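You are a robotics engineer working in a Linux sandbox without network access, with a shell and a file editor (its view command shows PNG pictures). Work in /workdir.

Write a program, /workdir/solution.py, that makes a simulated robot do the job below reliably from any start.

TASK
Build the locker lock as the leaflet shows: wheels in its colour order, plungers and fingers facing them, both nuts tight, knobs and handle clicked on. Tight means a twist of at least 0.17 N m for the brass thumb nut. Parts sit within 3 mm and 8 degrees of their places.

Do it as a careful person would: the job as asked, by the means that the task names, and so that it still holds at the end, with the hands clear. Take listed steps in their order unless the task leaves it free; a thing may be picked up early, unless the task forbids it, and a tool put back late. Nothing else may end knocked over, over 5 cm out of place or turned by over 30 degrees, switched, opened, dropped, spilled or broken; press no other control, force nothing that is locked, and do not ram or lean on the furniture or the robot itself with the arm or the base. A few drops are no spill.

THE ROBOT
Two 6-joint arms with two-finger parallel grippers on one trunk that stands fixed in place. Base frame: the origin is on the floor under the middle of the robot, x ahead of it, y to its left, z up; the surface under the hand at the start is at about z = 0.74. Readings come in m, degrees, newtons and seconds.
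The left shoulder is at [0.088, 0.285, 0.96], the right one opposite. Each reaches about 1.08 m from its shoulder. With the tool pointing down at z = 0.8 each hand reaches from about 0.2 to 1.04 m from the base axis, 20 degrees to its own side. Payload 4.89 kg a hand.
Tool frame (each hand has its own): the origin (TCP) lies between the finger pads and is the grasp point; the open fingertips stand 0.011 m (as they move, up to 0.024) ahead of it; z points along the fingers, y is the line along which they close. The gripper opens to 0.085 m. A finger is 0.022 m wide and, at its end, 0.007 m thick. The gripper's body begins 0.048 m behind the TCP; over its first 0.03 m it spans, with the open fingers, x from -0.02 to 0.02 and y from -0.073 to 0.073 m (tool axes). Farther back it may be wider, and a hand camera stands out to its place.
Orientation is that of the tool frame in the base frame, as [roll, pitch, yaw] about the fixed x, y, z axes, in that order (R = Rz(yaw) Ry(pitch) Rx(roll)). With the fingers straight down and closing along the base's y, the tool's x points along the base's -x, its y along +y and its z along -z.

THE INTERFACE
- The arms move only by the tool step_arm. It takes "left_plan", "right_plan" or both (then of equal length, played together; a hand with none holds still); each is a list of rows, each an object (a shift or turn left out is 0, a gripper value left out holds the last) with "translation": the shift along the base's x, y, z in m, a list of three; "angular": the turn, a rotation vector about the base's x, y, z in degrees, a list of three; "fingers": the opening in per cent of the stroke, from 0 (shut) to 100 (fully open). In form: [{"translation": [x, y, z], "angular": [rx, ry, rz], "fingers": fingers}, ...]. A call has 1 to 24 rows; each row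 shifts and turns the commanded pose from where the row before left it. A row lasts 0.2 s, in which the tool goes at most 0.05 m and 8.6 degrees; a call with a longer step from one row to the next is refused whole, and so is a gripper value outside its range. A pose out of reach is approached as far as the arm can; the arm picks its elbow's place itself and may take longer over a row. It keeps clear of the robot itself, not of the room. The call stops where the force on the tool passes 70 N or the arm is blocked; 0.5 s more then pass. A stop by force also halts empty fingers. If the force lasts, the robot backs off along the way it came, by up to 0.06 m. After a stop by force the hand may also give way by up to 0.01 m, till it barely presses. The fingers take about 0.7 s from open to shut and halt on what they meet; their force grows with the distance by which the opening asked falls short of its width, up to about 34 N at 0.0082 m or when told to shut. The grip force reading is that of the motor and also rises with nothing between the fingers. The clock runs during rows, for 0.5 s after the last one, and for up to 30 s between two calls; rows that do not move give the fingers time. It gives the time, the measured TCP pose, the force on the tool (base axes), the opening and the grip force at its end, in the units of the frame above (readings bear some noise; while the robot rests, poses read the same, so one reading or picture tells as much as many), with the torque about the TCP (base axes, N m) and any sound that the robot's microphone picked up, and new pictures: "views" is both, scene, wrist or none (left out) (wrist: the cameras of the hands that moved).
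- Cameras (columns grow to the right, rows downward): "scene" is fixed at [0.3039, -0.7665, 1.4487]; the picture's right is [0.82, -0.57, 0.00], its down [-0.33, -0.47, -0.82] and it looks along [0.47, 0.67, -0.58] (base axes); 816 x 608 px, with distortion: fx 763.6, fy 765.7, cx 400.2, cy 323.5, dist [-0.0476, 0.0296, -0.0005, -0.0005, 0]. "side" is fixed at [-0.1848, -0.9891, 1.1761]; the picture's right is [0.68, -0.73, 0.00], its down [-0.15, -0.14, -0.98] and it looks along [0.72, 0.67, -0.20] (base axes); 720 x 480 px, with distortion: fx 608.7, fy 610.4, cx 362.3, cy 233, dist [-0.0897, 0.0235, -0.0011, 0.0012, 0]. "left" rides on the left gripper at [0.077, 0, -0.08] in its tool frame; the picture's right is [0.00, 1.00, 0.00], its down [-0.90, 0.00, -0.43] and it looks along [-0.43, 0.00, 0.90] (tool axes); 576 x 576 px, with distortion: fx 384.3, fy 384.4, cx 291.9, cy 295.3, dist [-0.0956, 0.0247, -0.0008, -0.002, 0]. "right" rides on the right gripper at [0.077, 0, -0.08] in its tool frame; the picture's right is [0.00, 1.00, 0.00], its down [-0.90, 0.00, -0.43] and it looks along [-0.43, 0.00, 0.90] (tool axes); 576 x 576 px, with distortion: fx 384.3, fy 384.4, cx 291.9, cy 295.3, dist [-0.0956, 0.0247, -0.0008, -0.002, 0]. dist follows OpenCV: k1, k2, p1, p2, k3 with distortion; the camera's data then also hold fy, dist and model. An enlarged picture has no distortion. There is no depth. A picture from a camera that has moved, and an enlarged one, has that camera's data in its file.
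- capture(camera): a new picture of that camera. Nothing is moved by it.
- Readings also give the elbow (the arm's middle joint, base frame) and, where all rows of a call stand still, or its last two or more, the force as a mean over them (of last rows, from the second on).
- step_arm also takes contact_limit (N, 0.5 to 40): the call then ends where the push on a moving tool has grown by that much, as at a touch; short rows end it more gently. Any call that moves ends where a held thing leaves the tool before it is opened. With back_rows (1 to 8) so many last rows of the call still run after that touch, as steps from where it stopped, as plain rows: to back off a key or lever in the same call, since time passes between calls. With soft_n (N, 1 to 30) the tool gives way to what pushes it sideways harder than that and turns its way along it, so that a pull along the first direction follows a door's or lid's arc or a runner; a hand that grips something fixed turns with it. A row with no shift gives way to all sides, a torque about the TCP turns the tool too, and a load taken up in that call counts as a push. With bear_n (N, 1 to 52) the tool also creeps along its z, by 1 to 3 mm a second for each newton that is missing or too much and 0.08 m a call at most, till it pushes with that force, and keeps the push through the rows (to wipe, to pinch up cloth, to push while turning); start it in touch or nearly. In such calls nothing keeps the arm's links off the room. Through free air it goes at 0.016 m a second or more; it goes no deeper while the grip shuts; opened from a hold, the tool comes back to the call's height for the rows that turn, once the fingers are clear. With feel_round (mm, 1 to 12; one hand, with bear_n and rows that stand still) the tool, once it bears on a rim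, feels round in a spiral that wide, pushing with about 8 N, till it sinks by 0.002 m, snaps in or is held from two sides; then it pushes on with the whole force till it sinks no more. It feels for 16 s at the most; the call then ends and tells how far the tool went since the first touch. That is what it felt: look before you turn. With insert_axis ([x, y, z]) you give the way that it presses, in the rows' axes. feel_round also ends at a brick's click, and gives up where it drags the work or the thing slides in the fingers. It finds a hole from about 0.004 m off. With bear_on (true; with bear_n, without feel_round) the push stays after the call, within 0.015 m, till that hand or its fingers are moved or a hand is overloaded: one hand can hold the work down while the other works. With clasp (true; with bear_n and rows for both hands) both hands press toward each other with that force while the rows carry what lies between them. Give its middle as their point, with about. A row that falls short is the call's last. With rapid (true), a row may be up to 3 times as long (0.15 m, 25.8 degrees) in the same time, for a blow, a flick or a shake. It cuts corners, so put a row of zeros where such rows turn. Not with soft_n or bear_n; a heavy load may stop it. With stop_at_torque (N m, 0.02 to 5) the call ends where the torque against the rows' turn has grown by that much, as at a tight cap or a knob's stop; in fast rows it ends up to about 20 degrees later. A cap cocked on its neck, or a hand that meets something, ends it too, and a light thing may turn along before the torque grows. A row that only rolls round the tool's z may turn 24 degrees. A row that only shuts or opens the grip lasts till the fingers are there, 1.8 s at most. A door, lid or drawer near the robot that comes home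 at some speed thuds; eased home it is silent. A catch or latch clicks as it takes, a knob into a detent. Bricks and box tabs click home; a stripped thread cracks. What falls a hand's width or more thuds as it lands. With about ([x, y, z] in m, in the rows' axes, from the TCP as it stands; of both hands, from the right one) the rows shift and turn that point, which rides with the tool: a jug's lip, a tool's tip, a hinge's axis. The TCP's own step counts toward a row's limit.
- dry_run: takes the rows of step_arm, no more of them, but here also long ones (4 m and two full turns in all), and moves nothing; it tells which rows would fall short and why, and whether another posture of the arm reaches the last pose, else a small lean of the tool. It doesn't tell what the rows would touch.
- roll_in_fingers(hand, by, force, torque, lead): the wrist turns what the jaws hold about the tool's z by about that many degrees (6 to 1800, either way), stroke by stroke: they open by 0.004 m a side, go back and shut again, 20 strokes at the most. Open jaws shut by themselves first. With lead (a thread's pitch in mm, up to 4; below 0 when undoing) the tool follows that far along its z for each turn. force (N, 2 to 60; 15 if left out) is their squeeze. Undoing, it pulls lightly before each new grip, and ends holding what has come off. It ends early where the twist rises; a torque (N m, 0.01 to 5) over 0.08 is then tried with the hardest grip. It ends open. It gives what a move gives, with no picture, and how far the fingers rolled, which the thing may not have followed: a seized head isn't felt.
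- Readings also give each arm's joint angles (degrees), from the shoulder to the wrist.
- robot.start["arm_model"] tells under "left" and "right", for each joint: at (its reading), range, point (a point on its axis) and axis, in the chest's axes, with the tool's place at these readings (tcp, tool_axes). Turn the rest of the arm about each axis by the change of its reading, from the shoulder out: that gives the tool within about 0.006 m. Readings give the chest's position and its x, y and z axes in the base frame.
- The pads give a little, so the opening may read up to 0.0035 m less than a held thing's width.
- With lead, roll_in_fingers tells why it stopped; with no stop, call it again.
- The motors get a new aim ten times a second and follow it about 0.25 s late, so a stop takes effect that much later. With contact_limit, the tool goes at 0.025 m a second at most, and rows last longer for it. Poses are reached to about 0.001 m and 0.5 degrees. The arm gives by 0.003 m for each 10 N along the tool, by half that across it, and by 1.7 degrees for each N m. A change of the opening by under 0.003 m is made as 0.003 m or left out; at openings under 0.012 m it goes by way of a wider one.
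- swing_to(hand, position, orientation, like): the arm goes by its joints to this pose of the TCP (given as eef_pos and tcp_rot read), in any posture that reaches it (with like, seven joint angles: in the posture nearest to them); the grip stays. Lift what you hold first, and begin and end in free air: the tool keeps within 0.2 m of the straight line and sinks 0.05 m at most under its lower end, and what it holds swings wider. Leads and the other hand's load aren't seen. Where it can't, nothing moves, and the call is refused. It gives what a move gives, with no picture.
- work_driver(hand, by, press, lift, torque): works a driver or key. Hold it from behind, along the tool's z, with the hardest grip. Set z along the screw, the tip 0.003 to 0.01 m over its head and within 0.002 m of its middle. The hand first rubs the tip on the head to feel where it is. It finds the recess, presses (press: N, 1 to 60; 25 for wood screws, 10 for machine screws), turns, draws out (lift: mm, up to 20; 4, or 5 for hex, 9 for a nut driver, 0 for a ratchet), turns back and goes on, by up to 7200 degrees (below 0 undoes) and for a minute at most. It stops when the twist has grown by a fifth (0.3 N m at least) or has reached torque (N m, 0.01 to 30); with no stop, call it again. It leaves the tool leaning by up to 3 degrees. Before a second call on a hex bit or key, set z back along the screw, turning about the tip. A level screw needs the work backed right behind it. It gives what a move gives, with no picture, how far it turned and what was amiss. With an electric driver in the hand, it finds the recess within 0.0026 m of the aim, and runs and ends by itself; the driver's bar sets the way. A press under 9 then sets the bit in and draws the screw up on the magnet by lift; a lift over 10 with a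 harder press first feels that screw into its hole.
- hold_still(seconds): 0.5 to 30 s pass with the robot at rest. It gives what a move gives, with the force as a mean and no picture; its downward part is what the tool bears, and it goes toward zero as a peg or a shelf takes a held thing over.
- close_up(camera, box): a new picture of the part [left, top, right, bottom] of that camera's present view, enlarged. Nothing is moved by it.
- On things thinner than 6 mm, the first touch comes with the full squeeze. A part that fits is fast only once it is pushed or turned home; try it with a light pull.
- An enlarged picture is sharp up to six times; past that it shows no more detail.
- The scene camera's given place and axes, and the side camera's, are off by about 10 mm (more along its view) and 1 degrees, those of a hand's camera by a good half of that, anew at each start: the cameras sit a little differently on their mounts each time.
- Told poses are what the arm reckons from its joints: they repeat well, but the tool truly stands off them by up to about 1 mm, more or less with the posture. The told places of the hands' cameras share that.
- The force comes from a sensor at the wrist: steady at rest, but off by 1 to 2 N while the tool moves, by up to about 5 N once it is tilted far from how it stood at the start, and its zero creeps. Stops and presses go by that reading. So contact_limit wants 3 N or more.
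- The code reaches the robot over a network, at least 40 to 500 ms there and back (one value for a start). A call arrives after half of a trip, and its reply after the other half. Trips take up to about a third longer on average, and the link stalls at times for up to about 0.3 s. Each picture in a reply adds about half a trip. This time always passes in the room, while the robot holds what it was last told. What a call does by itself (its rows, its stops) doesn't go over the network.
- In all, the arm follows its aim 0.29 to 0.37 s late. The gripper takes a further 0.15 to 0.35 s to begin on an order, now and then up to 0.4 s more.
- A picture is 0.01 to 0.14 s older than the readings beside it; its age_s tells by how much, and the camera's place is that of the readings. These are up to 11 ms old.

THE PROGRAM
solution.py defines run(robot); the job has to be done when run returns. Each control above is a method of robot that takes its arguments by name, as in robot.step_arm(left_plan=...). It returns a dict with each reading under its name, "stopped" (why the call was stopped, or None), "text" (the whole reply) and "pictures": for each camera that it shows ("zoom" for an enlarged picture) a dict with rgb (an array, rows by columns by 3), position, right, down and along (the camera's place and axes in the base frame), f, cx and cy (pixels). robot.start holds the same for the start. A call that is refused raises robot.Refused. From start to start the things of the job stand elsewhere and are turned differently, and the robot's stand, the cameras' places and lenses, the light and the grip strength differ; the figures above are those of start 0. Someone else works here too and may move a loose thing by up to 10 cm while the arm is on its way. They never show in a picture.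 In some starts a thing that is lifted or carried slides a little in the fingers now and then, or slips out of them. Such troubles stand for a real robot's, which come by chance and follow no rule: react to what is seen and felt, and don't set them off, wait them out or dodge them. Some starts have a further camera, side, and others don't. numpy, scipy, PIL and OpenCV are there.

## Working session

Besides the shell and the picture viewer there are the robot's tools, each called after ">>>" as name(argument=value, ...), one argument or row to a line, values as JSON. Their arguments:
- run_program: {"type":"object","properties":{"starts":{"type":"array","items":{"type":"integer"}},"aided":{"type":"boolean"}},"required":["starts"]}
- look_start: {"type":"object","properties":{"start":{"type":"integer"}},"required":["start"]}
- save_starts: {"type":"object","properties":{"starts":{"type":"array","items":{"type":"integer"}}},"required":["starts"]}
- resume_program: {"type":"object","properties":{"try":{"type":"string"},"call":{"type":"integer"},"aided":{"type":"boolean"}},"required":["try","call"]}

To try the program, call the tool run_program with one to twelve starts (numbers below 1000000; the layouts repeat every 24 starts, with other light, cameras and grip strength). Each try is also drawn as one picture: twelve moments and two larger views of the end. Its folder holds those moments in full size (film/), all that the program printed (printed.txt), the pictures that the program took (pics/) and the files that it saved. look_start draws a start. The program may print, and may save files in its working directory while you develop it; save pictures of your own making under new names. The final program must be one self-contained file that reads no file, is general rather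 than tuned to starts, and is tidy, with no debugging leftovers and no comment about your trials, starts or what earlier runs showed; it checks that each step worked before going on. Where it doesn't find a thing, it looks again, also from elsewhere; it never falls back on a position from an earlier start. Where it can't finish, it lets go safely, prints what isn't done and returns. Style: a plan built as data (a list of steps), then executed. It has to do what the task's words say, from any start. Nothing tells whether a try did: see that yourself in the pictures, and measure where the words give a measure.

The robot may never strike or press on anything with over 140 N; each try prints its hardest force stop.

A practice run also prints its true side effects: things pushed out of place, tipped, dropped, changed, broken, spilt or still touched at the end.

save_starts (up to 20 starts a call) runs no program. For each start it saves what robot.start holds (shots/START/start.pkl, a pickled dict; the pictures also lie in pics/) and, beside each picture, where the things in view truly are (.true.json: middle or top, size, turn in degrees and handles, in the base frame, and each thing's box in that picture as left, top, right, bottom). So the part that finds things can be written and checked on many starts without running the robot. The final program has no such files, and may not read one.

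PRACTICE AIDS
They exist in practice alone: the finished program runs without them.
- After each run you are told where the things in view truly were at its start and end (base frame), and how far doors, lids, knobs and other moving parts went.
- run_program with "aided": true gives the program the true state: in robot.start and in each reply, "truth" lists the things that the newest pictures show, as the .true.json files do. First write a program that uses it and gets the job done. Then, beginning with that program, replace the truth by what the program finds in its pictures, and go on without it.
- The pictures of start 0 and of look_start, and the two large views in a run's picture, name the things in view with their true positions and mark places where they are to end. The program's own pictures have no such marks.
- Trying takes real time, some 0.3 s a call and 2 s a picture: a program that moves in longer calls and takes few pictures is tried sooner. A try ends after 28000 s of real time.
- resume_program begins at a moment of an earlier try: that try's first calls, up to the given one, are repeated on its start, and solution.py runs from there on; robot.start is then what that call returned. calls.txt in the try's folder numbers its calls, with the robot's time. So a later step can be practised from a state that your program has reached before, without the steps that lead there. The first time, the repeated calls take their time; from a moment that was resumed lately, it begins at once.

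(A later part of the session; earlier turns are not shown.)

```bash
cd /workdir; cat src/f_bench.py src/g_plan.py
```

```text
# ---------------------------------------------------------------- what stands on the table

class Setback(Exception):
    """Something did not go as meant; worth another look and another try."""


class Stuck(Exception):
    """The job cannot go on."""


@dataclass(eq=False)
class Part:
    kind: Kind
    at: np.ndarray
    fitted: bool = False

    @property
    def middle(self):
        return apply(self.at, self.kind.shape.middle)

    def distance(self, point):
        return self.kind.shape.distance(apply(inverse(self.at), point))


class Bench:
    """The table and everything on it, as last seen."""

    def __init__(self):
        self.base = self.table = None
        self.fixtures = {}
        self.parts = []
        self.wanted = []  # the kind of each part that the lock needs
        self.last_seen = {}  # for a kind, where one went missing

    def things(self, but=None):
        return [*self.fixtures.items(), *((p.kind.shape, p.at) for p in self.parts if p is not but)]

    def loose(self, kind):
        return [p for p in self.parts if p.kind is kind and not p.fitted]

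    def missing(self):
        return {kind for kind in self.wanted if sum(p.kind is kind for p in self.parts) < self.wanted.count(kind)}

    def add(self, kind, at):
        self.parts.append(Part(kind, at))
        if kind.shape is COVER:
            self.fixtures.setdefault(STICKS, at)

    def lose(self, part):
        self.parts.remove(part)
        part.fitted, self.last_seen[part.kind] = False, part.middle

    def covers(self, spot):
        """Whether a known part accounts for what is seen at a spot."""
        return any(p.distance(spot) < 9 for p in self.parts)

    def over_base(self, spot):
        return (np.abs(apply(inverse(self.base), spot)) < BASE.high)[:2].all()


class Relief:
    """The height of whatever stands on each square millimetre of the table, grown sideways by a margin."""

    CORNER, SIZE = np.array([200, -900]), np.array([1200, 1800])

    def __init__(self, things, margin, ground=TABLE_Z):
        self.heights = np.full(self.SIZE[::-1], ground, np.float32)
        hulls = [apply(at, s.hull()) for shape, at in things for s in shape.solids]
        for hull in sorted(hulls, key=lambda h: h[:, 2].max()):
            outline = cv2.convexHull(np.rint(hull[:, :2] - self.CORNER).astype(np.int32))
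            cv2.fillConvexPoly(self.heights, outline, max(hull[:, 2].max(), ground))
        self.heights = cv2.dilate(self.heights, disc(margin))

    def under(self, points):
        cells = np.clip(np.rint(points[..., :2] - self.CORNER).astype(int), 0, self.SIZE - 1)
        return self.heights[cells[..., 1], cells[..., 0]]

    def room(self, at, points):
        """How far points that ride on a pose could sink before they touch."""
        points = apply(at, points)
        return (points[:, 2] - self.under(points)).min()


@functools.lru_cache
def hand_points(*openings):
    return np.vstack([CAMERA_AND_WRIST.skin(10), *(hand_shape(round(opening)).skin(4) for opening in openings)])


# ---------------------------------------------------------------- choosing grasps

SPARE = 5.0  # between each open pad and the part
STAND_OFF = 65.0  # how far back the hand waits while it looks at a part
RUN_IN = 25.0  # how far it comes straight along the fingers
MOST_PITCH = 48
REGRASP_COST = 4.0


@dataclass
class Place:
    """Where a part is to end."""
    at: np.ndarray
    depth: float = 20.0  # how far it comes straight down to get there
    lean: float = 90.0  # the most that the tool may lean
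    fall: float = 0.0  # how far it may be left to slide down by itself, where the fingers cannot follow
    proud: float = 0.0  # how far short it comes to rest until it is made fast
    finish: str = None  # how it is fitted; None for a spot on the table

    def misfit(self, part):
        """How far a part stands aside of this place, over it, and turned from it."""
        period = part.kind.period or 360
        spin = (yaw_of(inverse(self.at) @ part.at) + period / 2) % period - period / 2
        return apart(part.at, self.at) + lean_of(part.at) / 4, (part.at - self.at)[2, 3], spin * (not part.kind.spins_freely)


@dataclass
class Grasp:
    come: np.ndarray  # the tool's pose in the part's frame as the fingers shut
    held: np.ndarray  # the same while the part is carried
    leave: np.ndarray  # the tool's pose in the place's frame as the fingers open
    width: float  # 0 where the shut fingertips only press on the part
    opening: float
    cost: float
    rough: bool = False  # good only for putting the part on the table, to be looked at anew


@dataclass
class Move:
    cost: float
    part: Part
    arm: Arm
    grasp: Grasp
    place: Place


@functools.lru_cache(None)
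def tool_over(hold, top, pitch, cant):
    """The tool's pose over a part's axis, as deep as the hold allows and with the pads' lowest corner close to the axis."""
    tip, half = fingertip(hold.width), hold.width / 2 + SPARE + 7.5
    tool = pose(rotation=turn((0, pitch, 0)) @ DOWN)
    corner = 11 * np.sign(pitch)
    tool = shifted(tool, (corner * (1 - abs(pitch) / 50), 0, 0) - apply(tool, (-corner, 0, tip)))
    canted = pose((max(hold.low, 0) + top) / 2 * UP, turn((cant, 0, 0)))
    lowest = apply(canted @ tool, corners((-11, -half, tip), (11, half, tip)))[:, 2].min()
    return canted @ raised(tool, (hold.low - lowest) / canted[2, 2])


@functools.lru_cache
def upright_grasps(kind):
    """Grasps with which a part can be fitted or set down."""
    grasps, top = [], kind.shape.high[2]
    for hold in kind.holds:
        for pitch, yaw, along in itertools.product(either_way(*range(0, MOST_PITCH + 1, 6)), hold.bearings, hold.along):
            spot = flat(along, 0, 0, yaw)
            skin = apply(inverse(spot @ tool_over(hold, top, pitch, 0)), kind.shape.skin(3))
            if hand_shape(hold.width + 4).distance(skin).min() < 0.8:
                continue
            for cant, skew in itertools.product(hold.cants, hold.skews):
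                come = spot @ flat(0, 0, 0, skew) @ tool_over(hold, top, pitch, cant)
                held = spot @ tool_over(hold, top, pitch, 0 if hold.squares_up else cant)
                opening = (hold.width + 30 * abs(heading(skew)[1])) / heading(skew)[0] + 2 * SPARE
                cost = hold.cost + abs(pitch) / 12 + abs(cant) / 2.5 + abs(skew) / 6 + (along / 22) ** 2
                grasps.append(Grasp(come, held, held, hold.width, opening, cost))
    return grasps


def pinches(part):
    """(tool pose in the part's frame, width, cost) wherever a part, as it lies, offers the pads two opposite faces."""
    skin = part.kind.shape.skin(1.5 if part.kind.shape.radius < 50 else 4)
    skin = apply(part.at, skin)
    centre, lie = skin.mean(0), bearing(part.at[:3, 2 if abs(part.at[2, 2]) < 0.95 else 0])
    for yaw, pitch, cant in itertools.product(every(15), either_way(0, 18, 32, 42, 50), either_way(0, 20)):
        axes = turn((lie + yaw) * UP) @ turn((cant, 0, 0)) @ turn((0, pitch, 0)) @ DOWN
        points = (skin - centre) @ axes
        for aside in either_way(0, 6, 12, 18):
            x, y, z = points[np.abs(points[:, 0] - aside) < 12.5].T
            rocked = y + 0.15 * np.array([x, -x, z, -z])
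            for depth in (6, 9, 13, 18, 24, 31) if len(z) else ():
                tip = z.min() + depth
                between, gripped = y[z < tip + 1.5], rocked[:, (np.abs(x - aside) < 8.5) & (z < tip - 4.5)]
                width = np.ptp(between)
                end = centre + axes @ (aside, between.min() + width / 2, tip)
                if width > 70 or end[2] - np.abs(axes[2]) @ (11, width / 2 + 11, 0) < TABLE_Z + 1:
                    break
                if gripped.size and np.ptp(gripped, axis=1).min() > 0.975 * width - 0.5:
                    tool = pose(end - fingertip(width) * axes[:, 2], axes)
                    if CAMERA_AND_WRIST.distance(apply(inverse(tool), skin)).min() > 0:
                        yield inverse(part.at) @ tool, width, abs(aside) / 6 + abs(cant) / 8 + 30 / depth


def rough_grasps(part):
    """Grasps of a part that lies anyhow; they leave it upright or, where the hand cannot, on some other face."""
    grasps, kind = [], part.kind
    hull, camera = kind.shape.hull(), CAMERA_AND_WRIST.hull()
    rests, steady = kind.shape.rests()
    leans = np.minimum(lean_of(rests), 180 - lean_of(rests) * kind.reversible)
    as_it_is = np.array([gap_between(kind, rest, pose(rotation=part.at[:3, :3]), spun=True) < 4 for rest in rests])
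    to_come = (leans > 1) * (12 + 12 * (as_it_is | (leans > lean_of(part.at) + 10))) + leans / 10
    for come, width, cost in pinches(part):
        opening = max(round(width + 8), 14)
        hand = apply(come, np.vstack([camera, hand_shape(opening).hull()]))
        for most in (36, 42, MOST_PITCH):
            tilts = np.maximum(180 - lean_of(rests @ come) - most, 0)
            costs = to_come + 5 * tilts / steady + 30 * (tilts > 0.75 * steady)
            best = costs.argmin()
            end = pose(rotation=turn(tilts[best] * heading(bearing((rests[best] @ come)[:3, 2]) + 90))) @ rests[best]
            foot = apply(end, hull)[:, 2].min()
            drop = max(0.0, foot + 2 - apply(end, hand)[:, 2].min())
            grasps.append(Grasp(come, come, raised(end @ come, drop - foot), width, opening, cost + costs[best] + drop / 2, True))
    return grasps


def strain(arm, tools, rise, most_slant=67):
    """What each tool pose costs the arm; infinite where it, or the way up or back from it, is out of reach."""
    posture = arm.posture(tools)
    sight = (tools[..., :3, :3] @ (arm.mount[:3, 3] - 20 * UP))
    slant = np.degrees(np.arccos(sight[..., 2] / np.linalg.norm(sight, axis=-1)))
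    cost = (posture.roll / 160) ** 4 + np.maximum(slant - 42, 0) / 8 + np.maximum(20 - posture.slack, 0) / 12
    reached = arm.reaches(tools, 4) & arm.reaches(raised(tools, rise), 2.5) & arm.reaches(tools @ pose(-RUN_IN * UP), 1)
    return np.where(reached & (slant < most_slant) & (lean_of(tools) > 127), cost, np.inf)


class Planner:
    """Finds a move of one part with one of the given grasps.

    After setbacks it varies its choice, so that the same move is not tried over and over.
    """

    def __init__(self, bench, arms, part, grasps, setbacks=0):
        self.bench, self.arms, self.part, self.grasps, self.setbacks = bench, arms, part, grasps, setbacks
        self.tight, self.wide = (Relief(bench.things(but=part), margin) for margin in (1, 4))
        self.rough = grasps[0].rough
        whim = np.random.default_rng(setbacks).random(len(grasps)) * max(setbacks - 1, 0)
        tools = part.at @ np.array([g.come for g in grasps])
        self.pick_costs = {arm: [g.cost for g in grasps] + whim + strain(arm, tools, 15) for arm in arms}
        self.pick_crowding = functools.lru_cache(None)(self.pick_crowding)

    def crowding(self, tool, *openings):
        hand = hand_points(*(round(opening) for opening in openings))
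        if self.wide.room(tool, hand) > 0.9:
            return 0.0
        return 1.5 if self.tight.room(tool, hand) > 0.9 else np.inf

    def pick_crowding(self, index):
        """What the things round the part add to a grasp's cost; infinite if the hand or the swinging part would hit one."""
        grasp, worst = self.grasps[index], 0.0
        tool = self.part.at @ grasp.come
        swing = yaw_of(grasp.come @ inverse(grasp.held))
        for share in (0.4, 0.7, 1) if abs(swing) > 5 else ():
            swung = pose(tool[:3, 3], turn(share * swing * UP)) @ pose(-tool[:3, 3]) @ self.part.at
            if self.wide.room(swung, self.part.kind.shape.skin(6)) < -2:
                return np.inf
        for back in (0, 12, 25, 45):
            if worst < np.inf:
                worst = max(worst, self.crowding(tool @ pose(-back * UP), grasp.width, grasp.opening))
        return worst

    def move_to(self, place):
        """The cheapest move straight to a place, or None."""
        kind = self.part.kind
        anyhow = self.rough and kind.shape.radius < 40
        yaws = every(45 if anyhow else 15 if kind.spins_freely else kind.period or 360)
        tools = np.array([place.at @ flat(0, 0, 0, yaw) for yaw in yaws])[:, None] @ np.array([g.leave for g in self.grasps])
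        best = None
        for arm in self.arms:
            costs = self.pick_costs[arm] + strain(arm, tools, place.depth + 8, 90 if self.rough else 67)
            costs[180 - lean_of(tools) > place.lean + 0.5] = np.inf
            for end, index in zip(*np.unravel_index(np.argsort(costs, axis=None), costs.shape)):
                if costs[end, index] >= (best.cost if best else np.inf):
                    break
                grasp, cost = self.grasps[index], costs[end, index] + self.pick_crowding(index)
                if cost < np.inf:
                    cost += self.crowding(raised(tools[end, index], place.fall), grasp.width, grasp.width + 2 * SPARE)
                if cost < (best.cost if best else np.inf):
                    best = Move(cost, self.part, arm, grasp, replace(place, at=tools[end, index] @ inverse(grasp.held)))
        return best

    def free_spots(self, near):
        """Poses on the near half of the table with room all round, the handiest first."""
        roomy = Relief(self.bench.things(but=self.part), 40 if self.rough else 22)
        spots = [self.bench.base @ flat(x, y, 0, yaw) for x in range(-300, 301, 20) for y in range(-290, -100, 20)
                 for yaw in every(30)]
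        spots.sort(key=lambda at: apart(at, near) + 0.3 * apart(at, self.part.at) + abs(wrap(yaw_of(at) - yaw_of(near))))
        free = (at for at in spots if roomy.room(at, self.part.kind.shape.skin(6)) > -0.5)
        return itertools.islice(free, 12 * self.setbacks, None)

    def move_aside(self):
        """The cheapest move to a free spot, or None."""
        moves = [self.move_to(Place(spot)) for spot in itertools.islice(self.free_spots(self.part.at), 0, 700, 61)]
        return min(filter(None, moves), key=lambda move: move.cost + apart(move.place.at, self.part.at) / 100, default=None)

    def move_towards(self, goal):
        """The move straight to the goal or, if that is awkward, to a spot from which it is easy; or None."""
        direct = self.move_to(goal)
        if direct and direct.cost < REGRASP_COST:
            return direct
        for spot in itertools.islice(self.free_spots(goal.at), 0, 300, 5):
            first = self.move_to(Place(spot))
            second = first and Planner(self.bench, self.arms, Part(self.part.kind, spot), self.grasps).move_to(goal)
            if second:
                first.cost += second.cost + REGRASP_COST
                return direct if direct and direct.cost < first.cost else first
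        return direct


def drag_clear(bench, arms, part, setbacks):
    """The move that frees the sides of a part best by sliding it under the shut fingertips, or None."""
    skin = apply(part.at, part.kind.shape.skin(4))
    aside = np.linalg.norm((skin - part.middle)[:, :2], axis=1)
    tight, roomy = (Relief(bench.things(but=part), margin) for margin in (0, 16))

    def rubs(shift):
        return (tight.under(skin + shift) > skin[:, 2] + 2).sum()

    def cost(shift):
        return (roomy.under(skin[aside < 40] + shift) > TABLE_Z).mean() + np.linalg.norm(shift) / 2000

    shifts = [length * heading(a) for length in (30, 50, 90, 150) for a in every(15, 5 * setbacks % 15)]
    shifts = [s for s in sorted(shifts, key=cost) if cost(s) < cost(0)]
    shift = next((s for s in shifts if all(rubs(t * s) <= rubs(0) + 2 for t in np.arange(1, 21) / 20)), None)
    top = np.r_[part.middle[:2], skin[aside < 12, 2].max() + fingertip(0)]
    tools = [pose(top, tool_axes(yaw)) for yaw in every(15)]
    options = [(strain(arm, tool, 30) + strain(arm, shifted(tool, shift), 30), arm, inverse(part.at) @ tool)
               for arm in arms for tool in tools if shift is not None and tight.room(tool, hand_points(0)) > 1]
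    effort, arm, come = min(options, key=lambda option: option[0], default=(np.inf, None, None))
    return Move(effort, part, arm, Grasp(come, come, come, 0, 0, 0, True), Place(shifted(part.at, shift))) if effort < np.inf else None


def next_move(bench, arms, part, goal, setbacks):
    """A move that brings a part on: towards its goal, else to a free spot, else a neighbour away, else a drag."""
    def towards():
        return lean_of(part.at) < 45 and Planner(bench, arms, part, upright_grasps(part.kind), setbacks).move_towards(goal)

    def aside(which=part):
        grasps = rough_grasps(which)
        return grasps and Planner(bench, arms, which, grasps, setbacks).move_aside()

    neighbours = [p for p in bench.parts if p is not part and not p.fitted and p.distance(part.middle) < 40]
    means = [aside, towards] if setbacks > 1 and bench.over_base(part.middle) else [towards, aside]
    means += [functools.partial(aside, p) for p in sorted(neighbours, key=lambda p: p.distance(part.middle))]
    return next(filter(None, (plan() for plan in means)), None) or drag_clear(bench, arms, part, setbacks)
```

```bash
cd /workdir; cat src/h_survey.py
```

```text
# ---------------------------------------------------------------- looking the table over

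CLEARANCE = 11.0


@dataclass
class Stranger:
    """A patch on the table that is not yet accounted for."""
    spot: np.ndarray
    reach: np.ndarray  # half the size of a box that holds the whole thing
    area: float
    kinds: list  # what its colour allows it to be
    plain: bool  # whether it is seen whole and steeply enough to tell


class Lookout:
    """Uses the hand cameras to keep the bench up to date."""

    def __init__(self, bench, arms):
        self.bench, self.arms = bench, arms
        self.colours = None
        self.swerve = 0  # how far the cameras are turned from their usual bearings

    def detour(self, arm, start, goal, load):
        """The tool's poses at the bends of a way on which its load stays over bare table for as long as it can."""
        clutter = Relief(self.bench.things(but=load), int(min(load.kind.shape.radius, 30)) + 10)
        middle = apply(inverse(start), load.middle)
        first, last = apply(start, middle) * (1, 1, 0), apply(goal, middle) * (1, 1, 0)
        bends = np.array([first, *((x, y * arm.side, 0) for x in range(580, 1000, 35) for y in range(-200, 560, 35))])
        gates = np.array([last, *(last + 115 * heading(np.arange(0, 360, 15)))])

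        def cost(a, b):
            cluttered = clutter.under(a + np.linspace(0, 1, 60).reshape(-1, 1, 1, 1) * (b - a)) > TABLE_Z
            length = np.linalg.norm(b - a, axis=-1)
            return length * (1 + 10 * cluttered.mean(0)) + 30 * (length > 0)

        costs = cost(first, bends[:, None]) + cost(bends[:, None], gates) + cost(gates, last)
        bend, gate = np.unravel_index(costs.argmin(), costs.shape)
        spots = np.array([first, bends[bend], gates[gate]])
        gone = np.cumsum(np.linalg.norm(np.diff(spots, axis=0), axis=1))
        turns = [start, *arm.way(start, goal, 10)]
        level = min(apply(t, middle)[2] for t in (start, goal)) * UP
        return [arm.drawn_in(pose(spot + level, turns[round((len(turns) - 1) * length / (gone[-1] + 1e-6))][:3, :3]) @ pose(-middle))
                for spot, length, chosen in zip(spots[1:], gone, (bend, gate)) if chosen]

    def travel(self, arm, goal, opening=None, load=None):
        """Takes the hand, with the part that it may hold, to a pose, passing over whatever is or may be in the way."""
        for other in self.arms:
            if other is not arm and goal is not arm.rest and apart(other.tool, other.rest) > 20:
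                self.travel(other, other.rest)
        start = arm.aim
        points, bends = hand_points(round(arm.opening), round(opening or arm.opening)), [start, goal]
        if load:
            points = np.vstack([points, apply(inverse(start) @ load.at, load.kind.shape.skin(4))])
            bends[1:1] = self.detour(arm, start, goal, load)
        relief, poses = Relief(self.bench.things(but=load), 14, TABLE_Z + 21), []
        for leg in zip(bends, bends[1:]):
            level = min(t[2, 3] for t in leg)
            for _ in range(5):
                ends = [arm.drawn_in(raised(t, max(0.0, level - t[2, 3]))) for t in leg]
                lack = CLEARANCE - min(relief.room(t, points) for t in [ends[0], *arm.way(*ends, 10)])
                if lack <= 0:
                    break
                level = max(level + lack + 0.5, min(level + 2 * lack, max(t[2, 3] for t in leg)))
            poses += [ends[0], ends[0], ends[1], ends[1]]
        if not arm.move(*poses, goal, opening=opening, pace=30 if load else 46):
            raise Setback(f"the {arm.name} arm did not get where it was sent")

    def hover(self, arm, eye, yaw=0.0, lean=0.0):
        self.travel(arm, arm.eye_at(eye, tool_axes(yaw, lean, bearing(eye - arm.shoulder))), opening=STROKE)

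    def find_base(self, arm):
        for y in (50, 200, -100):
            self.hover(arm, np.array([650, y, TABLE_Z + 360]))
            view = arm.look()
            match, at = max((search(view, BASE, [flat(830, y, TABLE_Z + z, yaw) for yaw in range(-130, -49, 2)], 220, 4.0)[0]
                             for z in (-14, 0, 14)), key=lambda item: item[0])
            if match > 0.22:
                self.bench.base = flat(*at[:2, 3], TABLE_Z, yaw_of(at))
                return
        raise Stuck("the lock's base is nowhere to be seen")

    def calibrate(self, arm):
        """Finds how the camera really sits on the hand, from the finger pads and four views of the base."""
        base, outward = self.bench.base, bearing(self.bench.base[:3, 3] - arm.shoulder)
        self.hover(arm, apply(base, (-20 * arm.side, -200, 340)))
        views = [arm.look()]
        axes = tool_axes(outward + 120, 12, outward)
        self.travel(arm, arm.drawn_in(pose(apply(base, (-40 * arm.side, 0, FLOOR)) - 115 * axes[:, 2], axes)))
        for roll in (0, 120, 120):
            arm.roll(roll)
            views.append(arm.look())

        def placed(x):
            mount = arm.told_mount @ nudged(np.eye(4), x[:6])
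            return [inverse(v.tool @ mount) @ nudged(base, x[6:]) for v in views] + [inverse(mount)] * len(views)

        def seeming_shift(view):
            found = [search(view, BASE, [raised(base, z)], 50, 2.5)[0] for z in range(-28, 29, 7)]
            return (max(found, key=lambda item: item[0])[1] - base)[:3, 3]

        x, sights = np.zeros(12), [(v, BASE, 2.0, ()) for v in views]
        effects = np.vstack([np.c_[-v.camera[:3, :3], np.eye(3, 2)] for v in views])
        x[[0, 1, 2, 6, 7]] = np.linalg.lstsq(effects, np.concatenate([seeming_shift(v) for v in views]), rcond=None)[0]
        x += fit(sights, lambda more: placed(x + more), (6, 6, 12, 0.5, 0.5, 0.5, 20, 20, 0, 0, 0, 5), np.repeat((8, 6, 4, 3, 2), 2))
        x += fit(sights + [(v, PADS, 0.25, ()) for v in views], lambda more: placed(x + more),
                 (6, 6, 12, 1, 1, 1, 20, 20, 2, 0.2, 0.2, 5), np.repeat((4, 3, 2, 1.5, 1, 0.7, 0.5, 0.3, 0.2), 2))
        if min(v.support(BASE, v.camera @ at) for v, at in zip(views, placed(x))) < 0.62 or abs(x[8]) > 4:
            raise Setback(f"the {arm.name} camera's pictures do not agree")
        print(arm.name, "calibration", x)  #D
        arm.mount, arm.doubt = arm.told_mount @ nudged(np.eye(4), x[:6]), 1.5
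        if BASE not in self.bench.fixtures:
            self.bench.base = self.bench.table = self.bench.fixtures[BASE] = nudged(base, x[6:] * (1, 1, 0, 0, 0, 1))
        arm.offset = arm.offset + (self.bench.base - nudged(base, x[6:]))[:3, 3]

    def true_arm(self, arm, part=None):
        """Corrects the arm's reckoning in its present posture by a look at a fitted part, or else at the base."""
        shape, at = (part.kind.shape, part.at) if part else (BASE, self.bench.base)
        view = arm.look(around(shape, at, 0) if part else None)
        screens = [(p.kind.shape, p.at) for p in self.bench.parts if p is not part]
        seen = refine([view], shape, at, (3, 3, 0, 0, 0, 0), COARSE[2:], screens, 0.7 if part else 1.5)
        print("  hub" if part else "  base", difference(seen, at)[:2], view.support(shape, seen, screens))  #D
        if view.support(shape, seen, screens) > 0.6:
            arm.offset = arm.offset + 0.85 * (at - seen)[:3, 3]

    def find_table(self, arm):
        """The wall runs along the table's left edge, where the left arm has to mind it."""
        self.hover(arm, apply(self.bench.base, (-300, -300, 360)), yaw=30)
        view = arm.look()
        table = refine([view], TABLE, self.bench.table, (80, 80, 0, 0, 0, 0), (40, 20, 10, 5, 3), step=2.0)
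        print("table", table[:3, 3], view.support(TABLE, table))  #D
        self.bench.table = table
        arm.wall = table @ flat(TABLE.low[0] - 12, 0, 0, 90)

    def find_leaflet(self, arm):
        for x in (-20, -130, 70):
            self.hover(arm, apply(self.bench.base, (x, -150, 330)), lean=22)
            view, at = arm.look(), self.bench.base @ flat(0, 230, 0) @ LEAFLET_STANCE
            for span in (170, 40, 20):
                at = search(view, LEAFLET, [nudged(at, (0, 0, 0, 0, 0, a)) for a in range(-8, 9, 2)], span, 3.0)[0][1]
            at = refine([view], LEAFLET, at, (20, 20, 0, 0, 0, 5), (10, 6, 4, 4, 3, 2, 2, 1.5, 1), step=2.0)
            print("leaflet", at[:3, 3], view.support(LEAFLET, at))  #D
            if view.support(LEAFLET, at) > 0.5:
                self.bench.fixtures[LEAFLET_STAND] = at @ inverse(LEAFLET_STANCE)
                yield at

    def read_leaflet(self, arm):
        """Takes the wheels' colours from the leaflet's third panel."""
        for at in self.find_leaflet(arm):
            self.hover(arm, apply(self.bench.base, (0, -130, 330)), lean=44)
            at = refine([arm.look()], LEAFLET, at, (6, 6, 0, 0, 0, 1), (4, 3, 2, 1.5, 1), step=2.0)
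            drawn = apply(at, np.array(DRAWN_WHEELS)[:, None] + corners((-3.5, -1, 0), (3.5, 1, 0)))
            seen = np.median(tones(arm.look(drawn.reshape(-1, 3)).colours(drawn)), axis=1)[:, :2]
            print(seen.ravel())  #D
            for order in itertools.permutations(DRAWN_TONES):
                cast = seen - [DRAWN_TONES[colour] for colour in order]
                if np.linalg.norm(cast - cast.mean(0), axis=1).max() < 0.33:
                    self.colours = order
                    return
        raise Stuck("the leaflet cannot be read")

    def strangers(self, view):
        """The patches on the table that look like parts and are none of the known ones, the largest first."""
        on_table = cv2.erode(view.shadow([(TABLE, self.bench.table)], 0), np.ones((15, 15))) > 0
        free = on_table & (view.shadow([(view.hand, view.tool), *self.bench.things()], 4) == 0)
        for uv, tone in sorted(patches(view, free), key=lambda patch: -len(patch[0])):
            points = view.on_level(uv, TABLE_Z + 10)
            spot = (points.min(0) + points.max(0)) / 2
            area = len(uv) / view.scale(spot) ** 2
            kinds = [kind for kind in KINDS.values() if may_show(kind, tone)]
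            if area > 70 and kinds and sample(view.shadow(self.bench.things(), 5), uv).mean() < 0.5:
                margin = 45 if KINDS["cam"] in kinds and abs(tone[2]) < 0.7 and area < 700 else 16
                plain = view.shows(uv).all() and apart(pose(spot), view.camera) < 1.2 * (view.camera[2, 3] - TABLE_Z)
                yield Stranger(spot, np.ptp(points, axis=0) / 2 + (margin, margin, 14), area, kinds, plain)

    def scan(self, arm):
        """Adds the new parts in the camera's view to the bench; gives the strangers that it could not make out."""
        unclear = []
        for s in self.strangers(arm.look()):
            found = s.plain and recognise(arm.look(corners(s.spot - s.reach, s.spot + s.reach)), s.kinds, s.spot, s.area)
            print("  patch", s.spot[:2], round(s.area), found and (found[0].name, found[1][:2, 3], round(yaw_of(found[1]))))  #D
            if not found:
                unclear.append(s)
            elif not self.bench.covers(apply(found[1], found[0].shape.middle)):
                self.bench.add(*found)
        return unclear

    def stand_over(self, spot, aside=0.0, height=260.0):
        """Brings the nearer arm's camera over a spot, aside of the arm's line by an angle; gives that arm."""
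        arm = min(self.arms, key=lambda a: np.linalg.norm(spot - a.shoulder))
        yaw = bearing(spot - arm.shoulder) + aside * arm.side + self.swerve
        self.hover(arm, spot - 0.35 * height * heading(yaw) + height * UP, yaw, lean=8.0)
        return arm

    def survey(self):
        """Scans the whole table, then the unclear spots while parts are missing; gives what stays unclear."""
        unclear = []
        for arm in sorted(self.arms, key=lambda a: -apart(a.tool, a.rest)):
            for x, y, yaw, lean in ((110, -80, 0, 15), (125, -255, 0, 0), (370, -260, 10, 0), (370, -80, 10, 15)):
                self.hover(arm, apply(self.bench.table, (-x * arm.side, y, 360)), yaw * arm.side + self.swerve, lean)
                unclear += self.scan(arm)
        for aside, s in itertools.product((55, -40), unclear):
            if self.bench.missing() & set(s.kinds) and not self.bench.covers(s.spot):
                self.scan(self.stand_over(s.spot, aside))
        return [s for s in unclear if not self.bench.covers(s.spot)]

    def examine(self, kind, spot, span):
        """(evidence, pose) for a part that lies anyhow near a spot, from three sides; unless that is plain, twice."""
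        height, found = max(210.0, 2 * kind.shape.radius), (0.0, None)
        for _ in range(2):
            reach = np.array([span, span, 10]) + kind.shape.radius * np.array([1, 1, 0.3])
            views = [self.stand_over(spot, aside, height).look(corners(spot - reach, spot + reach)) for aside in (-90, 0, 90)]
            evidence, at = locate(views, kind, spot, span, self.bench.things())
            middle = apply(at, kind.shape.middle)
            print("  examine", kind.name, spot, round(span), evidence, middle, lean_of(at), yaw_of(at))  #D
            found = max((found[0] - 0.1, found[1]), (evidence, at), key=lambda item: item[0])
            if evidence < 0.4 or (evidence > 0.8 and np.linalg.norm((middle - spot)[:2]) < 20):
                break
            spot, span = middle, 18
        return found

    def haunts(self, kind):
        """(spot, span) wherever a missing part may be: round where it was last seen, then anywhere on the table or the base."""
        near = np.r_[self.bench.last_seen.get(kind, self.bench.base[:, 3])[:2], TABLE_Z]
        along = np.clip(apply(inverse(self.bench.base), near)[0], -135, 135) + np.arange(-270, 271, 90)
        stretches = [(apply(self.bench.base, (x, 0, 36)), 58) for x in along if abs(x) < 200]

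        def between(spots, least, most):
            ranked = sorted(spots, key=lambda item: np.linalg.norm(item[0] - near))
            return [item for item in ranked if least <= np.linalg.norm(item[0] - near) < most]

        def likely(strangers):
            return [(s.spot, 10 + kind.shape.radius) for s in strangers if kind in s.kinds or self.swerve]

        strangers = [s for aside in (0, 70) for s in self.strangers(self.stand_over(near, aside, 330).look())]
        yield from between(likely(strangers), 0, 220) + between(stretches, 0, 220)
        yield from between(likely(self.survey()), 0, np.inf) + between(stretches, 220, np.inf)

    def seek(self, kind):
        """Finds a missing part: the first plain sighting counts, else the best fair one, else it looks from other sides."""
        for self.swerve in (0, 25, -25):
            best, done = (0.46, None), []
            for spot, span in self.haunts(kind):
                if kind in self.bench.missing() and all(np.linalg.norm(spot - other) > 15 for other in done):
                    best = max(best, self.examine(kind, spot, span), key=lambda item: item[0])
                    done.append(spot)
                if best[0] > 0.58:
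                    break
            if kind in self.bench.missing() and best[1] is not None:
                self.bench.add(kind, best[1])
            if self.bench.loose(kind):
                return
        raise Stuck(f"a {kind.name} is nowhere to be found")

    def review(self, parts):
        """Looks at fitted parts from two sides; one that is not true to its place counts as loose or lost again."""
        views = {part: [] for part in parts}
        for arm in sorted(self.arms, key=lambda a: -apart(a.tool, a.rest)):
            self.hover(arm, apply(self.bench.base, (-10 - 60 * arm.side, -70, 300)))
            self.true_arm(arm)
            for part in parts:
                views[part].append(arm.look(around(part.kind.shape, part.at, 8)))
        for part, pair in views.items():
            kind, others = part.kind, self.bench.things(but=part)
            seen = refine(pair, kind.shape, part.at, (2, 2, 2, 0, 0, 3 * bool(kind.period)), COARSE[2:], others)
            marked = [turned_to_mark(view, kind, seen) for view in pair if kind.mark]
            spins = [wrap(yaw_of(at) - yaw_of(seen)) for at in marked if at is not None]
            seen = seen @ flat(0, 0, 0, min(spins, key=abs, default=0))
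            off = difference(seen, part.at)
            print("  review", kind.name, off, np.round(spins), [round(v.support(kind.shape, seen, others), 2) for v in pair])  #D
            if max(view.support(kind.shape, seen, others) for view in pair) < 0.45:
                self.bench.lose(part)
            elif np.linalg.norm(off[:3]) > 2.4 or abs(off[5]) > 4.5:
                part.at, part.fitted = seen, False

    def confirm(self, arm, part):
        """Corrects a loose part's pose from close by; tells whether it is still there."""
        kind, was, others = part.kind, part.at, self.bench.things(but=part)
        view = arm.look(around(kind.shape, was, 12))
        if lean_of(was) < 0.01:
            fits = likely_poses(view, kind, np.r_[part.middle[:2], was[2, 3]], 8)
            at = max(fits, key=lambda item: item[0] - abs(wrap(yaw_of(item[1]) - yaw_of(was))) / 4000)[1]
            period = kind.period or 1e-6
            at = at @ flat(0, 0, 0, period * round(wrap(yaw_of(was) - yaw_of(at)) / period))
        else:
            at = refine([view], kind.shape, was, (2, 2, 0, 0, 0, 0), COARSE[2:], others)
        marked = turned_to_mark(view, kind, at) if kind.mark else None
        part.at = right_way_up([view], kind, at) if marked is None else marked
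        print("  confirm", kind.name, view.support(kind.shape, at, others), difference(part.at, was), marked is not None)  #D
        return view.support(kind.shape, at, others) > 0.5
```

```bash
cd /workdir; cat src/i_work.py src/j_steps.py
```

```text
# ---------------------------------------------------------------- moving one part

NUT_TORQUE = 0.26  # N m; 0.17 counts as tight
THREAD_LEAD = 1.0
# Where a part that catches is tried, one after the other: along x, along y, and how far its rim is turned.
PECKS = [(0, 0, 0), (0, 0, 0), (0, 0.9, 0), (0, 0, 1.3), (0, 0, -1.3), (0, -0.9, 0), (0.9, 0, 0), (-0.9, 0, 0),
         (0, 0, 3), (0, 0, -3), *(1.8 * heading(every(60, 30)))]


class Handling:
    """One move of one part, from the last look at it till the hand is clear again."""

    def __init__(self, lookout, move):
        self.lookout, self.bench = lookout, lookout.bench
        self.arm, self.part, self.grasp, self.place = move.arm, move.part, move.grasp, move.place
        self.kind, self.shape = move.part.kind, move.part.kind.shape
        self.grip = inverse(move.grasp.come)  # the part's pose in the tool's frame
        self.support = np.inf  # how well the picture bore that pose out, once it has been measured
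        self.on_level = (1.5, 1.5, 0, 0, 0, 3 if self.kind.period else 0)
        self.in_sight = True  # whether the part is known to be where the bench has it

    def tool_for(self, at, over=0.0):
        return raised(at, over) @ inverse(self.grip)

    def height(self):
        """How far the part still is over its place."""
        return (self.arm.tool @ self.grip - self.place.at)[2, 3]

    def holding(self):
        return not self.in_sight and self.arm.opening > 2.5 and self.arm.reading("finger_force") > 10

    def run(self):
        """Makes the move. Come what may, the hand ends empty and clear, and a part that is not in sight counts as lost."""
        try:
            self.approach()
            if self.grasp.width:
                self.transfer()
            else:
                self.drag()
        finally:
            if not self.in_sight:
                self.withdraw()
                self.bench.lose(self.part)

    def transfer(self):
        """Takes the part to its place, or back if that goes wrong."""
        origin = Place(self.part.at, fall=10)
        self.take()
        try:
            self.deliver()
        except Setback:
            if self.holding() and apart(self.part.at, origin.at) > 5:
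                self.place, self.grasp = origin, replace(self.grasp, rough=True)
                self.deliver()
            raise

    def drag(self):
        arm, tool = self.arm, self.tool_for(self.part.at)
        self.in_sight = False
        arm.move(raised(tool, RUN_IN), raised(tool, -8), pace=5, contact_limit=4)
        if abs((arm.tool - tool)[2, 3]) > 5:
            raise Setback(f"the top of the {self.kind.name} is not felt where it was seen")
        arm.move(shifted(arm.tool, (self.place.at - self.part.at)[:3, 3]), pace=5, bear_n=10)
        print("  dragged", difference(arm.tool, tool), arm.force)  #D

    def approach(self):
        arm, part, was = self.arm, self.part, self.part.at
        self.lookout.travel(arm, arm.drawn_in(self.tool_for(was) @ pose(-STAND_OFF * UP)), opening=self.grasp.opening)
        self.in_sight = self.lookout.confirm(arm, part)
        if not self.in_sight or apart(part.at, was) > 5 or np.linalg.norm(difference(part.at, was)[3:]) > 10:
            raise Setback(f"the {self.kind.name} is not as it was last seen")

    def take(self):
        """Grips the part and, while it still stands on a known level, measures how it sits in the fingers."""
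        arm, part, tool = self.arm, self.part, self.tool_for(self.part.at)
        self.in_sight = False
        if not arm.move(*(arm.drawn_in(tool @ pose(-back * UP)) for back in (40, RUN_IN, 2, 0)), pace=5, idle=2, contact_limit=6):
            if np.linalg.norm((arm.tool - tool)[:3, 3]) > 1.5:
                raise Setback(f"the fingers met something on their way to the {self.kind.name}")
            arm.move(raised(arm.tool, 0.8))
        arm.fingers(0)
        if abs(arm.opening - self.grasp.width) > 5 or not self.holding():
            raise Setback(f"the fingers shut to {arm.opening:.0f} mm on the {self.kind.name}")
        self.grip = inverse(self.grasp.held)
        if lean_of(tool @ self.grip) < 0.1 and not self.grasp.rough:
            view = arm.look(around(self.shape, tool @ self.grip, 4))
            aside = view.tool[:3, 1] * (1, 1, 0)
            centred = shifted(tool @ self.grip, aside * (aside @ ((view.tool - tool) @ self.grip)[:3, 3]))
            swing = yaw_of(self.grasp.come @ self.grip)
            starts = [centred @ flat(0, 0, 0, -left) for left in np.linspace(0, swing, int(abs(swing) / 2) + 1)]
            fits = [refine([view], self.shape, start, self.on_level, COARSE if starts[1:] else FINE) for start in starts]
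            at = max(fits, key=lambda at: view.support(self.shape, at))
            marked = turned_to_mark(view, self.kind, at) if self.kind.mark else None
            part.at = marked if marked is not None and abs(difference(marked, at)[5]) < 12 else at
            self.grip, self.support = inverse(view.tool) @ part.at, max(view.support(self.shape, at), 0.7)
            print("  taken", arm.opening, view.support(self.shape, part.at), difference(part.at, centred), marked is not None)  #D

    def deliver(self):
        aside, over, spin = self.place.misfit(self.part)
        turnable = not self.kind.period or abs(spin) * self.shape.radius < 400
        if self.place.finish and aside < 4 and over < self.place.depth - 2 and turnable:
            spins = np.linspace(spin, 0, int(abs(spin) / 8) + 2)[1:]
            self.arm.move(*(self.tool_for(self.place.at @ flat(0, 0, over + 0.3, a)) for a in spins), contact_limit=10)
        else:
            self.carry()
        if not self.lower():
            self.carry()
            if not self.lower(tolerance=3):
                raise Setback(f"the {self.kind.name} does not go down to its place")
        if self.place.finish == "screw":
            self.screw()
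        elif self.place.finish == "click":
            self.click()
        tall = np.ptp(apply(self.place.at, self.shape.hull())[:, 2]) > 80  # a search from above would knock it over
        standing = (tall or not self.grasp.rough) and self.height() < 3
        self.let_go()
        if self.place.finish:
            self.inspect()
        else:
            self.in_sight = standing and self.lookout.confirm(self.arm, self.part)

    def has_slid(self):
        """Looks at the part in the fingers; if it sits otherwise than was thought, takes that over and says so."""
        view = self.arm.look(around(self.shape, self.arm.tool @ self.grip, 8))
        was = view.tool @ self.grip
        print("  held", self.arm.opening, self.support, view.support(self.shape, was))  #D
        if view.support(self.shape, was) > self.support - 0.12:
            return False
        pads = view.tool @ pose(15 * UP)
        axes = np.array([np.cross(view.tool[:3, 1], was[:3, 2]), view.tool[:3, 1], was[:3, 2]])
        spread = (4, 4, 4, 8 * (self.shape is COVER), 8, 8 * bool(self.kind.period))
        fits = [(0.0, was), (0.04, refine([view], self.shape, was, self.on_level, COARSE))]
        reaches = (10, 7, 5, 4, *COARSE) if self.shape.radius > 50 else COARSE
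        for x, z, pitch in itertools.product((-4, 0, 4), (-5, 0, 5), (-12, 0, 12)):
            start = pads @ pose((x, 0, z), turn((0, pitch, 0))) @ inverse(pads) @ was
            at = refine([view], self.shape, start, spread, reaches, axes=axes)
            fits.append((0.08 * (self.support < np.inf) + gap_between(self.kind, at, was) / 300, at))
        at = max(fits, key=lambda item: view.support(self.shape, item[1]) - item[0])[1]
        print("  slid", view.support(self.shape, at), difference(at, was))  #D
        if view.support(self.shape, at) < 0.66 * min(self.support, 0.9):
            if self.place.finish:
                raise Setback(f"the {self.kind.name} cannot be made out in the fingers")
            return False
        self.grip, self.support = inverse(view.tool) @ at, max(view.support(self.shape, at), 0.7)
        return gap_between(self.kind, at, was) > 1.5

    def carry(self):
        """Lifts the part clear and brings it just over where it starts to slide on."""
        arm, part, place = self.arm, self.part, self.place
        hub = next((p for p in self.bench.parts if place.finish == "click" and p.fitted and p.distance(place.at[:3, 3]) < -3), None)
        sunk = -Relief(self.bench.things(but=part), 3).room(arm.tool @ self.grip, self.shape.skin(4))
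        try:
            if not arm.move(arm.drawn_in(raised(arm.aim, max(15, sunk + 4))), pace=5, idle=0, contact_limit=15):
                raise Setback(f"the {self.kind.name} did not come up")
            for _ in range(3):
                part.at = arm.aim @ self.grip
                if place.finish and not arm.reaches(self.tool_for(place.at, place.depth), 0.5):
                    raise Setback(f"the {self.kind.name} cannot be fitted as it is held now")
                over = place.depth + (38 if hub else CLEARANCE)
                self.lookout.travel(arm, arm.drawn_in(self.tool_for(place.at, over)), load=part)
                if not self.holding():
                    raise Setback(f"the {self.kind.name} slipped out of the fingers")
                if self.grasp.rough or not self.has_slid():
                    break
        finally:
            part.at = arm.tool @ self.grip
        if place.finish:
            self.lookout.true_arm(arm, hub)
        arm.move(*(self.tool_for(place.at, place.depth + gap) for gap in (7, 2)), pace=5, idle=2, contact_limit=7)
        print("  aimed", difference(arm.tool @ self.grip, place.at))  #D

    def lower(self, tolerance=1.5):
        """Lets the part down by touch, trying round about if it catches; tells whether it got to its place."""
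        arm, place, opening = self.arm, self.place, round(self.arm.opening)
        room = Relief(self.bench.things(but=self.part), 1).room(self.tool_for(place.at), hand_points(opening, opening + 6))
        rest = place.proud + (np.clip(2 - room, 0, place.fall) if room < 0 else 0)
        pecks = [flat(x, y, 0, np.degrees(rim / self.shape.radius)) for x, y, rim in PECKS if self.kind.period or not rim]
        middle, stalls, lowest = self.grip, 0, self.height()
        while stalls < len(pecks) and self.holding():
            self.grip = middle @ inverse(pecks[stalls])
            if stalls > 1:
                arm.move(raised(arm.tool, 1.5), self.tool_for(place.at, self.height() + 1.5), contact_limit=12)
            arm.move(self.tool_for(place.at, rest - 1), pace=2.5, contact_limit=10 if stalls else 7)
            print("  lowered", difference(arm.tool @ self.grip, place.at), arm.force, stalls)  #D
            if self.height() < rest + 1.5 or not place.finish:
                break
            if self.height() < lowest - 1.2:
                middle, stalls = self.grip, 0
            stalls, lowest = stalls + 1, min(lowest, self.height())
        else:
            self.grip = middle
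        if not self.holding():
            raise Setback(f"the {self.kind.name} slipped out of the fingers")
        return self.height() < rest + tolerance or not place.finish

    def screw(self):
        """Runs the nut down and tightens it, with the tool on the stud's axis."""
        arm, place = self.arm, self.place
        level = self.height() + (place.at @ self.grasp.held)[2, 3]
        on_axis = pose(np.r_[(arm.tool @ self.grip)[:2, 3], level], tool_axes(yaw_of(arm.tool[:3, :3] @ DOWN)))
        if np.linalg.norm(difference(on_axis, arm.tool)) > 2:
            arm.fingers(self.grasp.opening)
            arm.move(on_axis, pace=2, contact_limit=6)
        for _ in range(5):
            tight = arm.screw(1800, NUT_TORQUE, THREAD_LEAD)
            view = arm.look(around(self.shape, place.at, 10))
            gap = max(np.arange(0, place.proud + 2, 0.5), key=lambda gap: view.support(
                self.shape, refine([view], self.shape, raised(place.at, gap), self.on_level, FINE[3:])) - gap / 100)
            print("  screwed", tight, gap, self.height())  #D
            if tight and gap < 2.2:
                return
            if tight:
                arm.screw(-200, NUT_TORQUE, -THREAD_LEAD)
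            elif self.height() > gap + 1.5:
                arm.fingers(self.grasp.opening)
                arm.move(raised(arm.tool, gap + 0.7 - self.height()), pace=2, contact_limit=6)
        raise Setback("a nut does not run down tight")

    def click(self):
        """Presses the part home till it is heard to snap or withstands a light pull."""
        arm = self.arm
        for push in (24, 32, 40):
            arm.move(raised(arm.tool, -push), pace=2, contact_limit=push)
            heard = arm.reply.get("heard", "")
            print("  pressed", heard, self.height(), arm.force)  #D
            arm.lag = np.zeros(6)
            if "snap" in heard or "click" in heard or not arm.move(raised(arm.tool, 8), pace=1, contact_limit=4):
                return
        raise Setback(f"the {self.kind.name} does not click on")

    def let_go(self):
        arm = self.arm
        arm.move(raised(arm.tool, 0.3), idle=0)
        arm.fingers(max(self.grasp.width + 6, arm.opening, 13))
        self.part.at = self.place.at
        arm.move(arm.aim @ pose(-RUN_IN * UP), arm.drawn_in(arm.aim @ pose(-STAND_OFF * UP)), pace=14)

    def inspect(self):
        """Checks that the part sits in its place."""
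        part, others = self.part, self.bench.things(but=self.part)
        view = self.arm.look(around(self.shape, part.at, 10))
        at = refine([view], self.shape, part.at, self.on_level, screens=others)
        print("  left", difference(at, part.at), view.support(self.shape, at, others))  #D
        if view.support(self.shape, at, others) < 0.5 or apart(at, part.at) > 2:
            raise Setback(f"the {self.kind.name} is not where it was left")
        self.in_sight = part.fitted = True

    def withdraw(self):
        """Sets down whatever the hand still holds, right where it is, and backs away."""
        arm = self.arm
        if self.holding():
            arm.move(raised(arm.tool, TABLE_Z + 10 - arm.tool[2, 3]), pace=4, contact_limit=6)
            arm.move(raised(arm.tool, 0.5), idle=0)
            arm.fingers(arm.opening + 10)
        arm.move(arm.drawn_in(arm.tool @ pose(-40 * UP)), pace=10)


# ---------------------------------------------------------------- the plan

MOST_TRIES = 18


@dataclass
class Fit:
    """One part to fit: where it belongs on the base, how far it slides on, and how it is made fast. See Place."""
    name: str
    seat: tuple
    depth: float
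    finish: str = "seat"
    lean: float = 30.0
    fall: float = 0.0
    proud: float = 0.0
    part: Part = None  # the one that was used
    tries: int = 0
    setbacks: int = 0

    @property
    def done(self):
        return bool(self.part and self.part.fitted)


@dataclass
class Review:
    """A second look at fitted parts, which later steps might have disturbed; it undoes the step of one that is off."""
    name: str
    shapes: tuple
    done: bool = False
    tries: int = 0
    setbacks: int = 0


def build_plan(colours):
    """The leaflet's panels in their order, with the wheels' colours as read from it."""
    return [
        *(Fit("spacer", (x, 0, FLOOR), 38) for x in STUDS_X),
        *(Fit("collar", (x, 0, FLOOR), 30) for x in WHEELS_X),
        *(Fit(f"{colour} wheel", (x, 0, 31), 21) for colour, x in zip(colours, WHEELS_X)),
        *(Fit("click spring", (x, SOCKETS_Y + 0.3, FLOOR), 6) for x in WHEELS_X),
        Fit("cam", (CAM_X, 0, FLOOR), 30),
        Fit("fence", (WHEELS_X[1], FENCE_Y, FLOOR), 16),
        Review("the check of the inner parts", (WHEEL, SPRING, CAM, FENCE)),
        Fit("cover", (0, 0, 42), 19, lean=50, fall=7),
        *(Fit("nut", (x, 0, 48), 12, "screw", lean=0, proud=6.3) for x in STUDS_X),
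        Fit("handle", (CAM_X, 0, 50.5), 11, "click", lean=12, proud=1.3),
        *(Fit("knob", (x, 0, 50), 11, "click", lean=12, proud=1.3) for x in WHEELS_X),
        Review("the check of the knobs and the handle", (HANDLE, KNOB)),
    ]


class Job:
    """Looks the table over and then carries the plan out, step by step."""

    def __init__(self, robot):
        self.arms = [Arm(robot, "left"), Arm(robot, "right")]
        self.bench = Bench()
        self.lookout = Lookout(self.bench, self.arms)
        self.plan = []

    @staticmethod
    def insist(action, *arguments):
        for _ in range(3):
            try:
                return action(*arguments)
            except Setback as setback:
                print("SETBACK", setback)  #D
                why = setback
        raise Stuck(why)

    def prepare(self):
        lookout, (left, right) = self.lookout, self.arms
        for action, arm in ((lookout.find_base, right), (lookout.calibrate, right), (lookout.calibrate, left),
                            (lookout.find_table, left), (lookout.read_leaflet, left)):
            self.insist(action, arm)
        self.plan = build_plan(lookout.colours)
        self.bench.wanted = [KINDS[step.name] for step in self.plan if isinstance(step, Fit)]
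        self.insist(lookout.survey)

    def execute(self):
        """Works on the first step that is not done, till there is none."""
        actions = {Fit: self.fit, Review: self.review}
        while step := next((step for step in self.plan if not step.done), None):
            save_state("s%d" % self.plan.index(step) + "x" * bool(step.tries), self.lookout)  #D
            if step.tries == MOST_TRIES:
                raise Stuck(f"{MOST_TRIES} tries at one step came to nothing")
            step.tries += 1
            try:
                actions[type(step)](step)
            except Setback:
                print("SETBACK", __import__("sys").exc_info()[1])  #D
                step.setbacks += 1
                for before, after in zip(self.plan, self.plan[1:]):
                    if after is step and isinstance(before, Review):
                        before.done, before.tries = False, 0

    def fit(self, step):
        """Makes one move towards having a part of the step's kind in its place; one that lies on the base goes first."""
        bench, kind = self.bench, KINDS[step.name]
        goal = Place(bench.base @ pose(step.seat), step.depth, step.lean, step.fall, step.proud, step.finish)
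        if kind in bench.missing():
            self.lookout.seek(kind)
        parts = sorted(bench.loose(kind), key=lambda part: apart(part.at, goal.at))
        parts = [part for part in parts if bench.over_base(part.middle)][:1] or parts
        if step.finish == "seat" and (np.abs(goal.misfit(parts[0])) < (1.8, 1.5, 3)).all():
            step.part, parts[0].at, parts[0].fitted = parts[0], goal.at, True
            return
        moves = [move for part in parts if (move := next_move(bench, self.arms, part, goal, step.setbacks))]
        if not moves:
            bench.lose(parts[0])
            raise (Stuck if step.setbacks > 2 else Setback)(f"no {kind.name} can be gripped")
        move = min(moves, key=lambda m: m.cost + apart(m.part.at, goal.at) / 200)
        print("MOVE", move.part.kind.name, move.arm.name, move.cost, move.place.finish, 180 - lean_of(move.grasp.come), move.grasp.opening, "rough" * move.grasp.rough)  #D
        Handling(self.lookout, move).run()
        step.part = move.part if move.part.fitted else None

    def review(self, step):
        """Looks the step's parts over, unless a loose part lies on them."""
        for kind in self.bench.missing():
            self.lookout.seek(kind)
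        parts = [part for part in self.bench.parts if part.fitted and part.kind.shape in step.shapes]
        if all(part.fitted or not self.bench.over_base(part.middle) for part in self.bench.parts):
            self.lookout.review(parts)
        for other in self.plan:
            if isinstance(other, Fit) and not other.done:
                other.part = None
        step.done = all(part.fitted for part in parts) or step.tries > 2

    def stand_clear(self):
        for arm in self.arms:
            self.insist(self.lookout.travel, arm, arm.rest)


def run(robot):
    job = Job(robot)
    try:
        try:
            job.prepare()
            job.execute()
        finally:
            job.stand_clear()
    except (Stuck, robot.Refused) as why:
        undone = [step.name for step in job.plan if not step.done] if job.plan else ["the whole lock"]
        print(f"Stopped because {why}. Not done: {', '.join(undone) or 'taking the hands away'}.")
```

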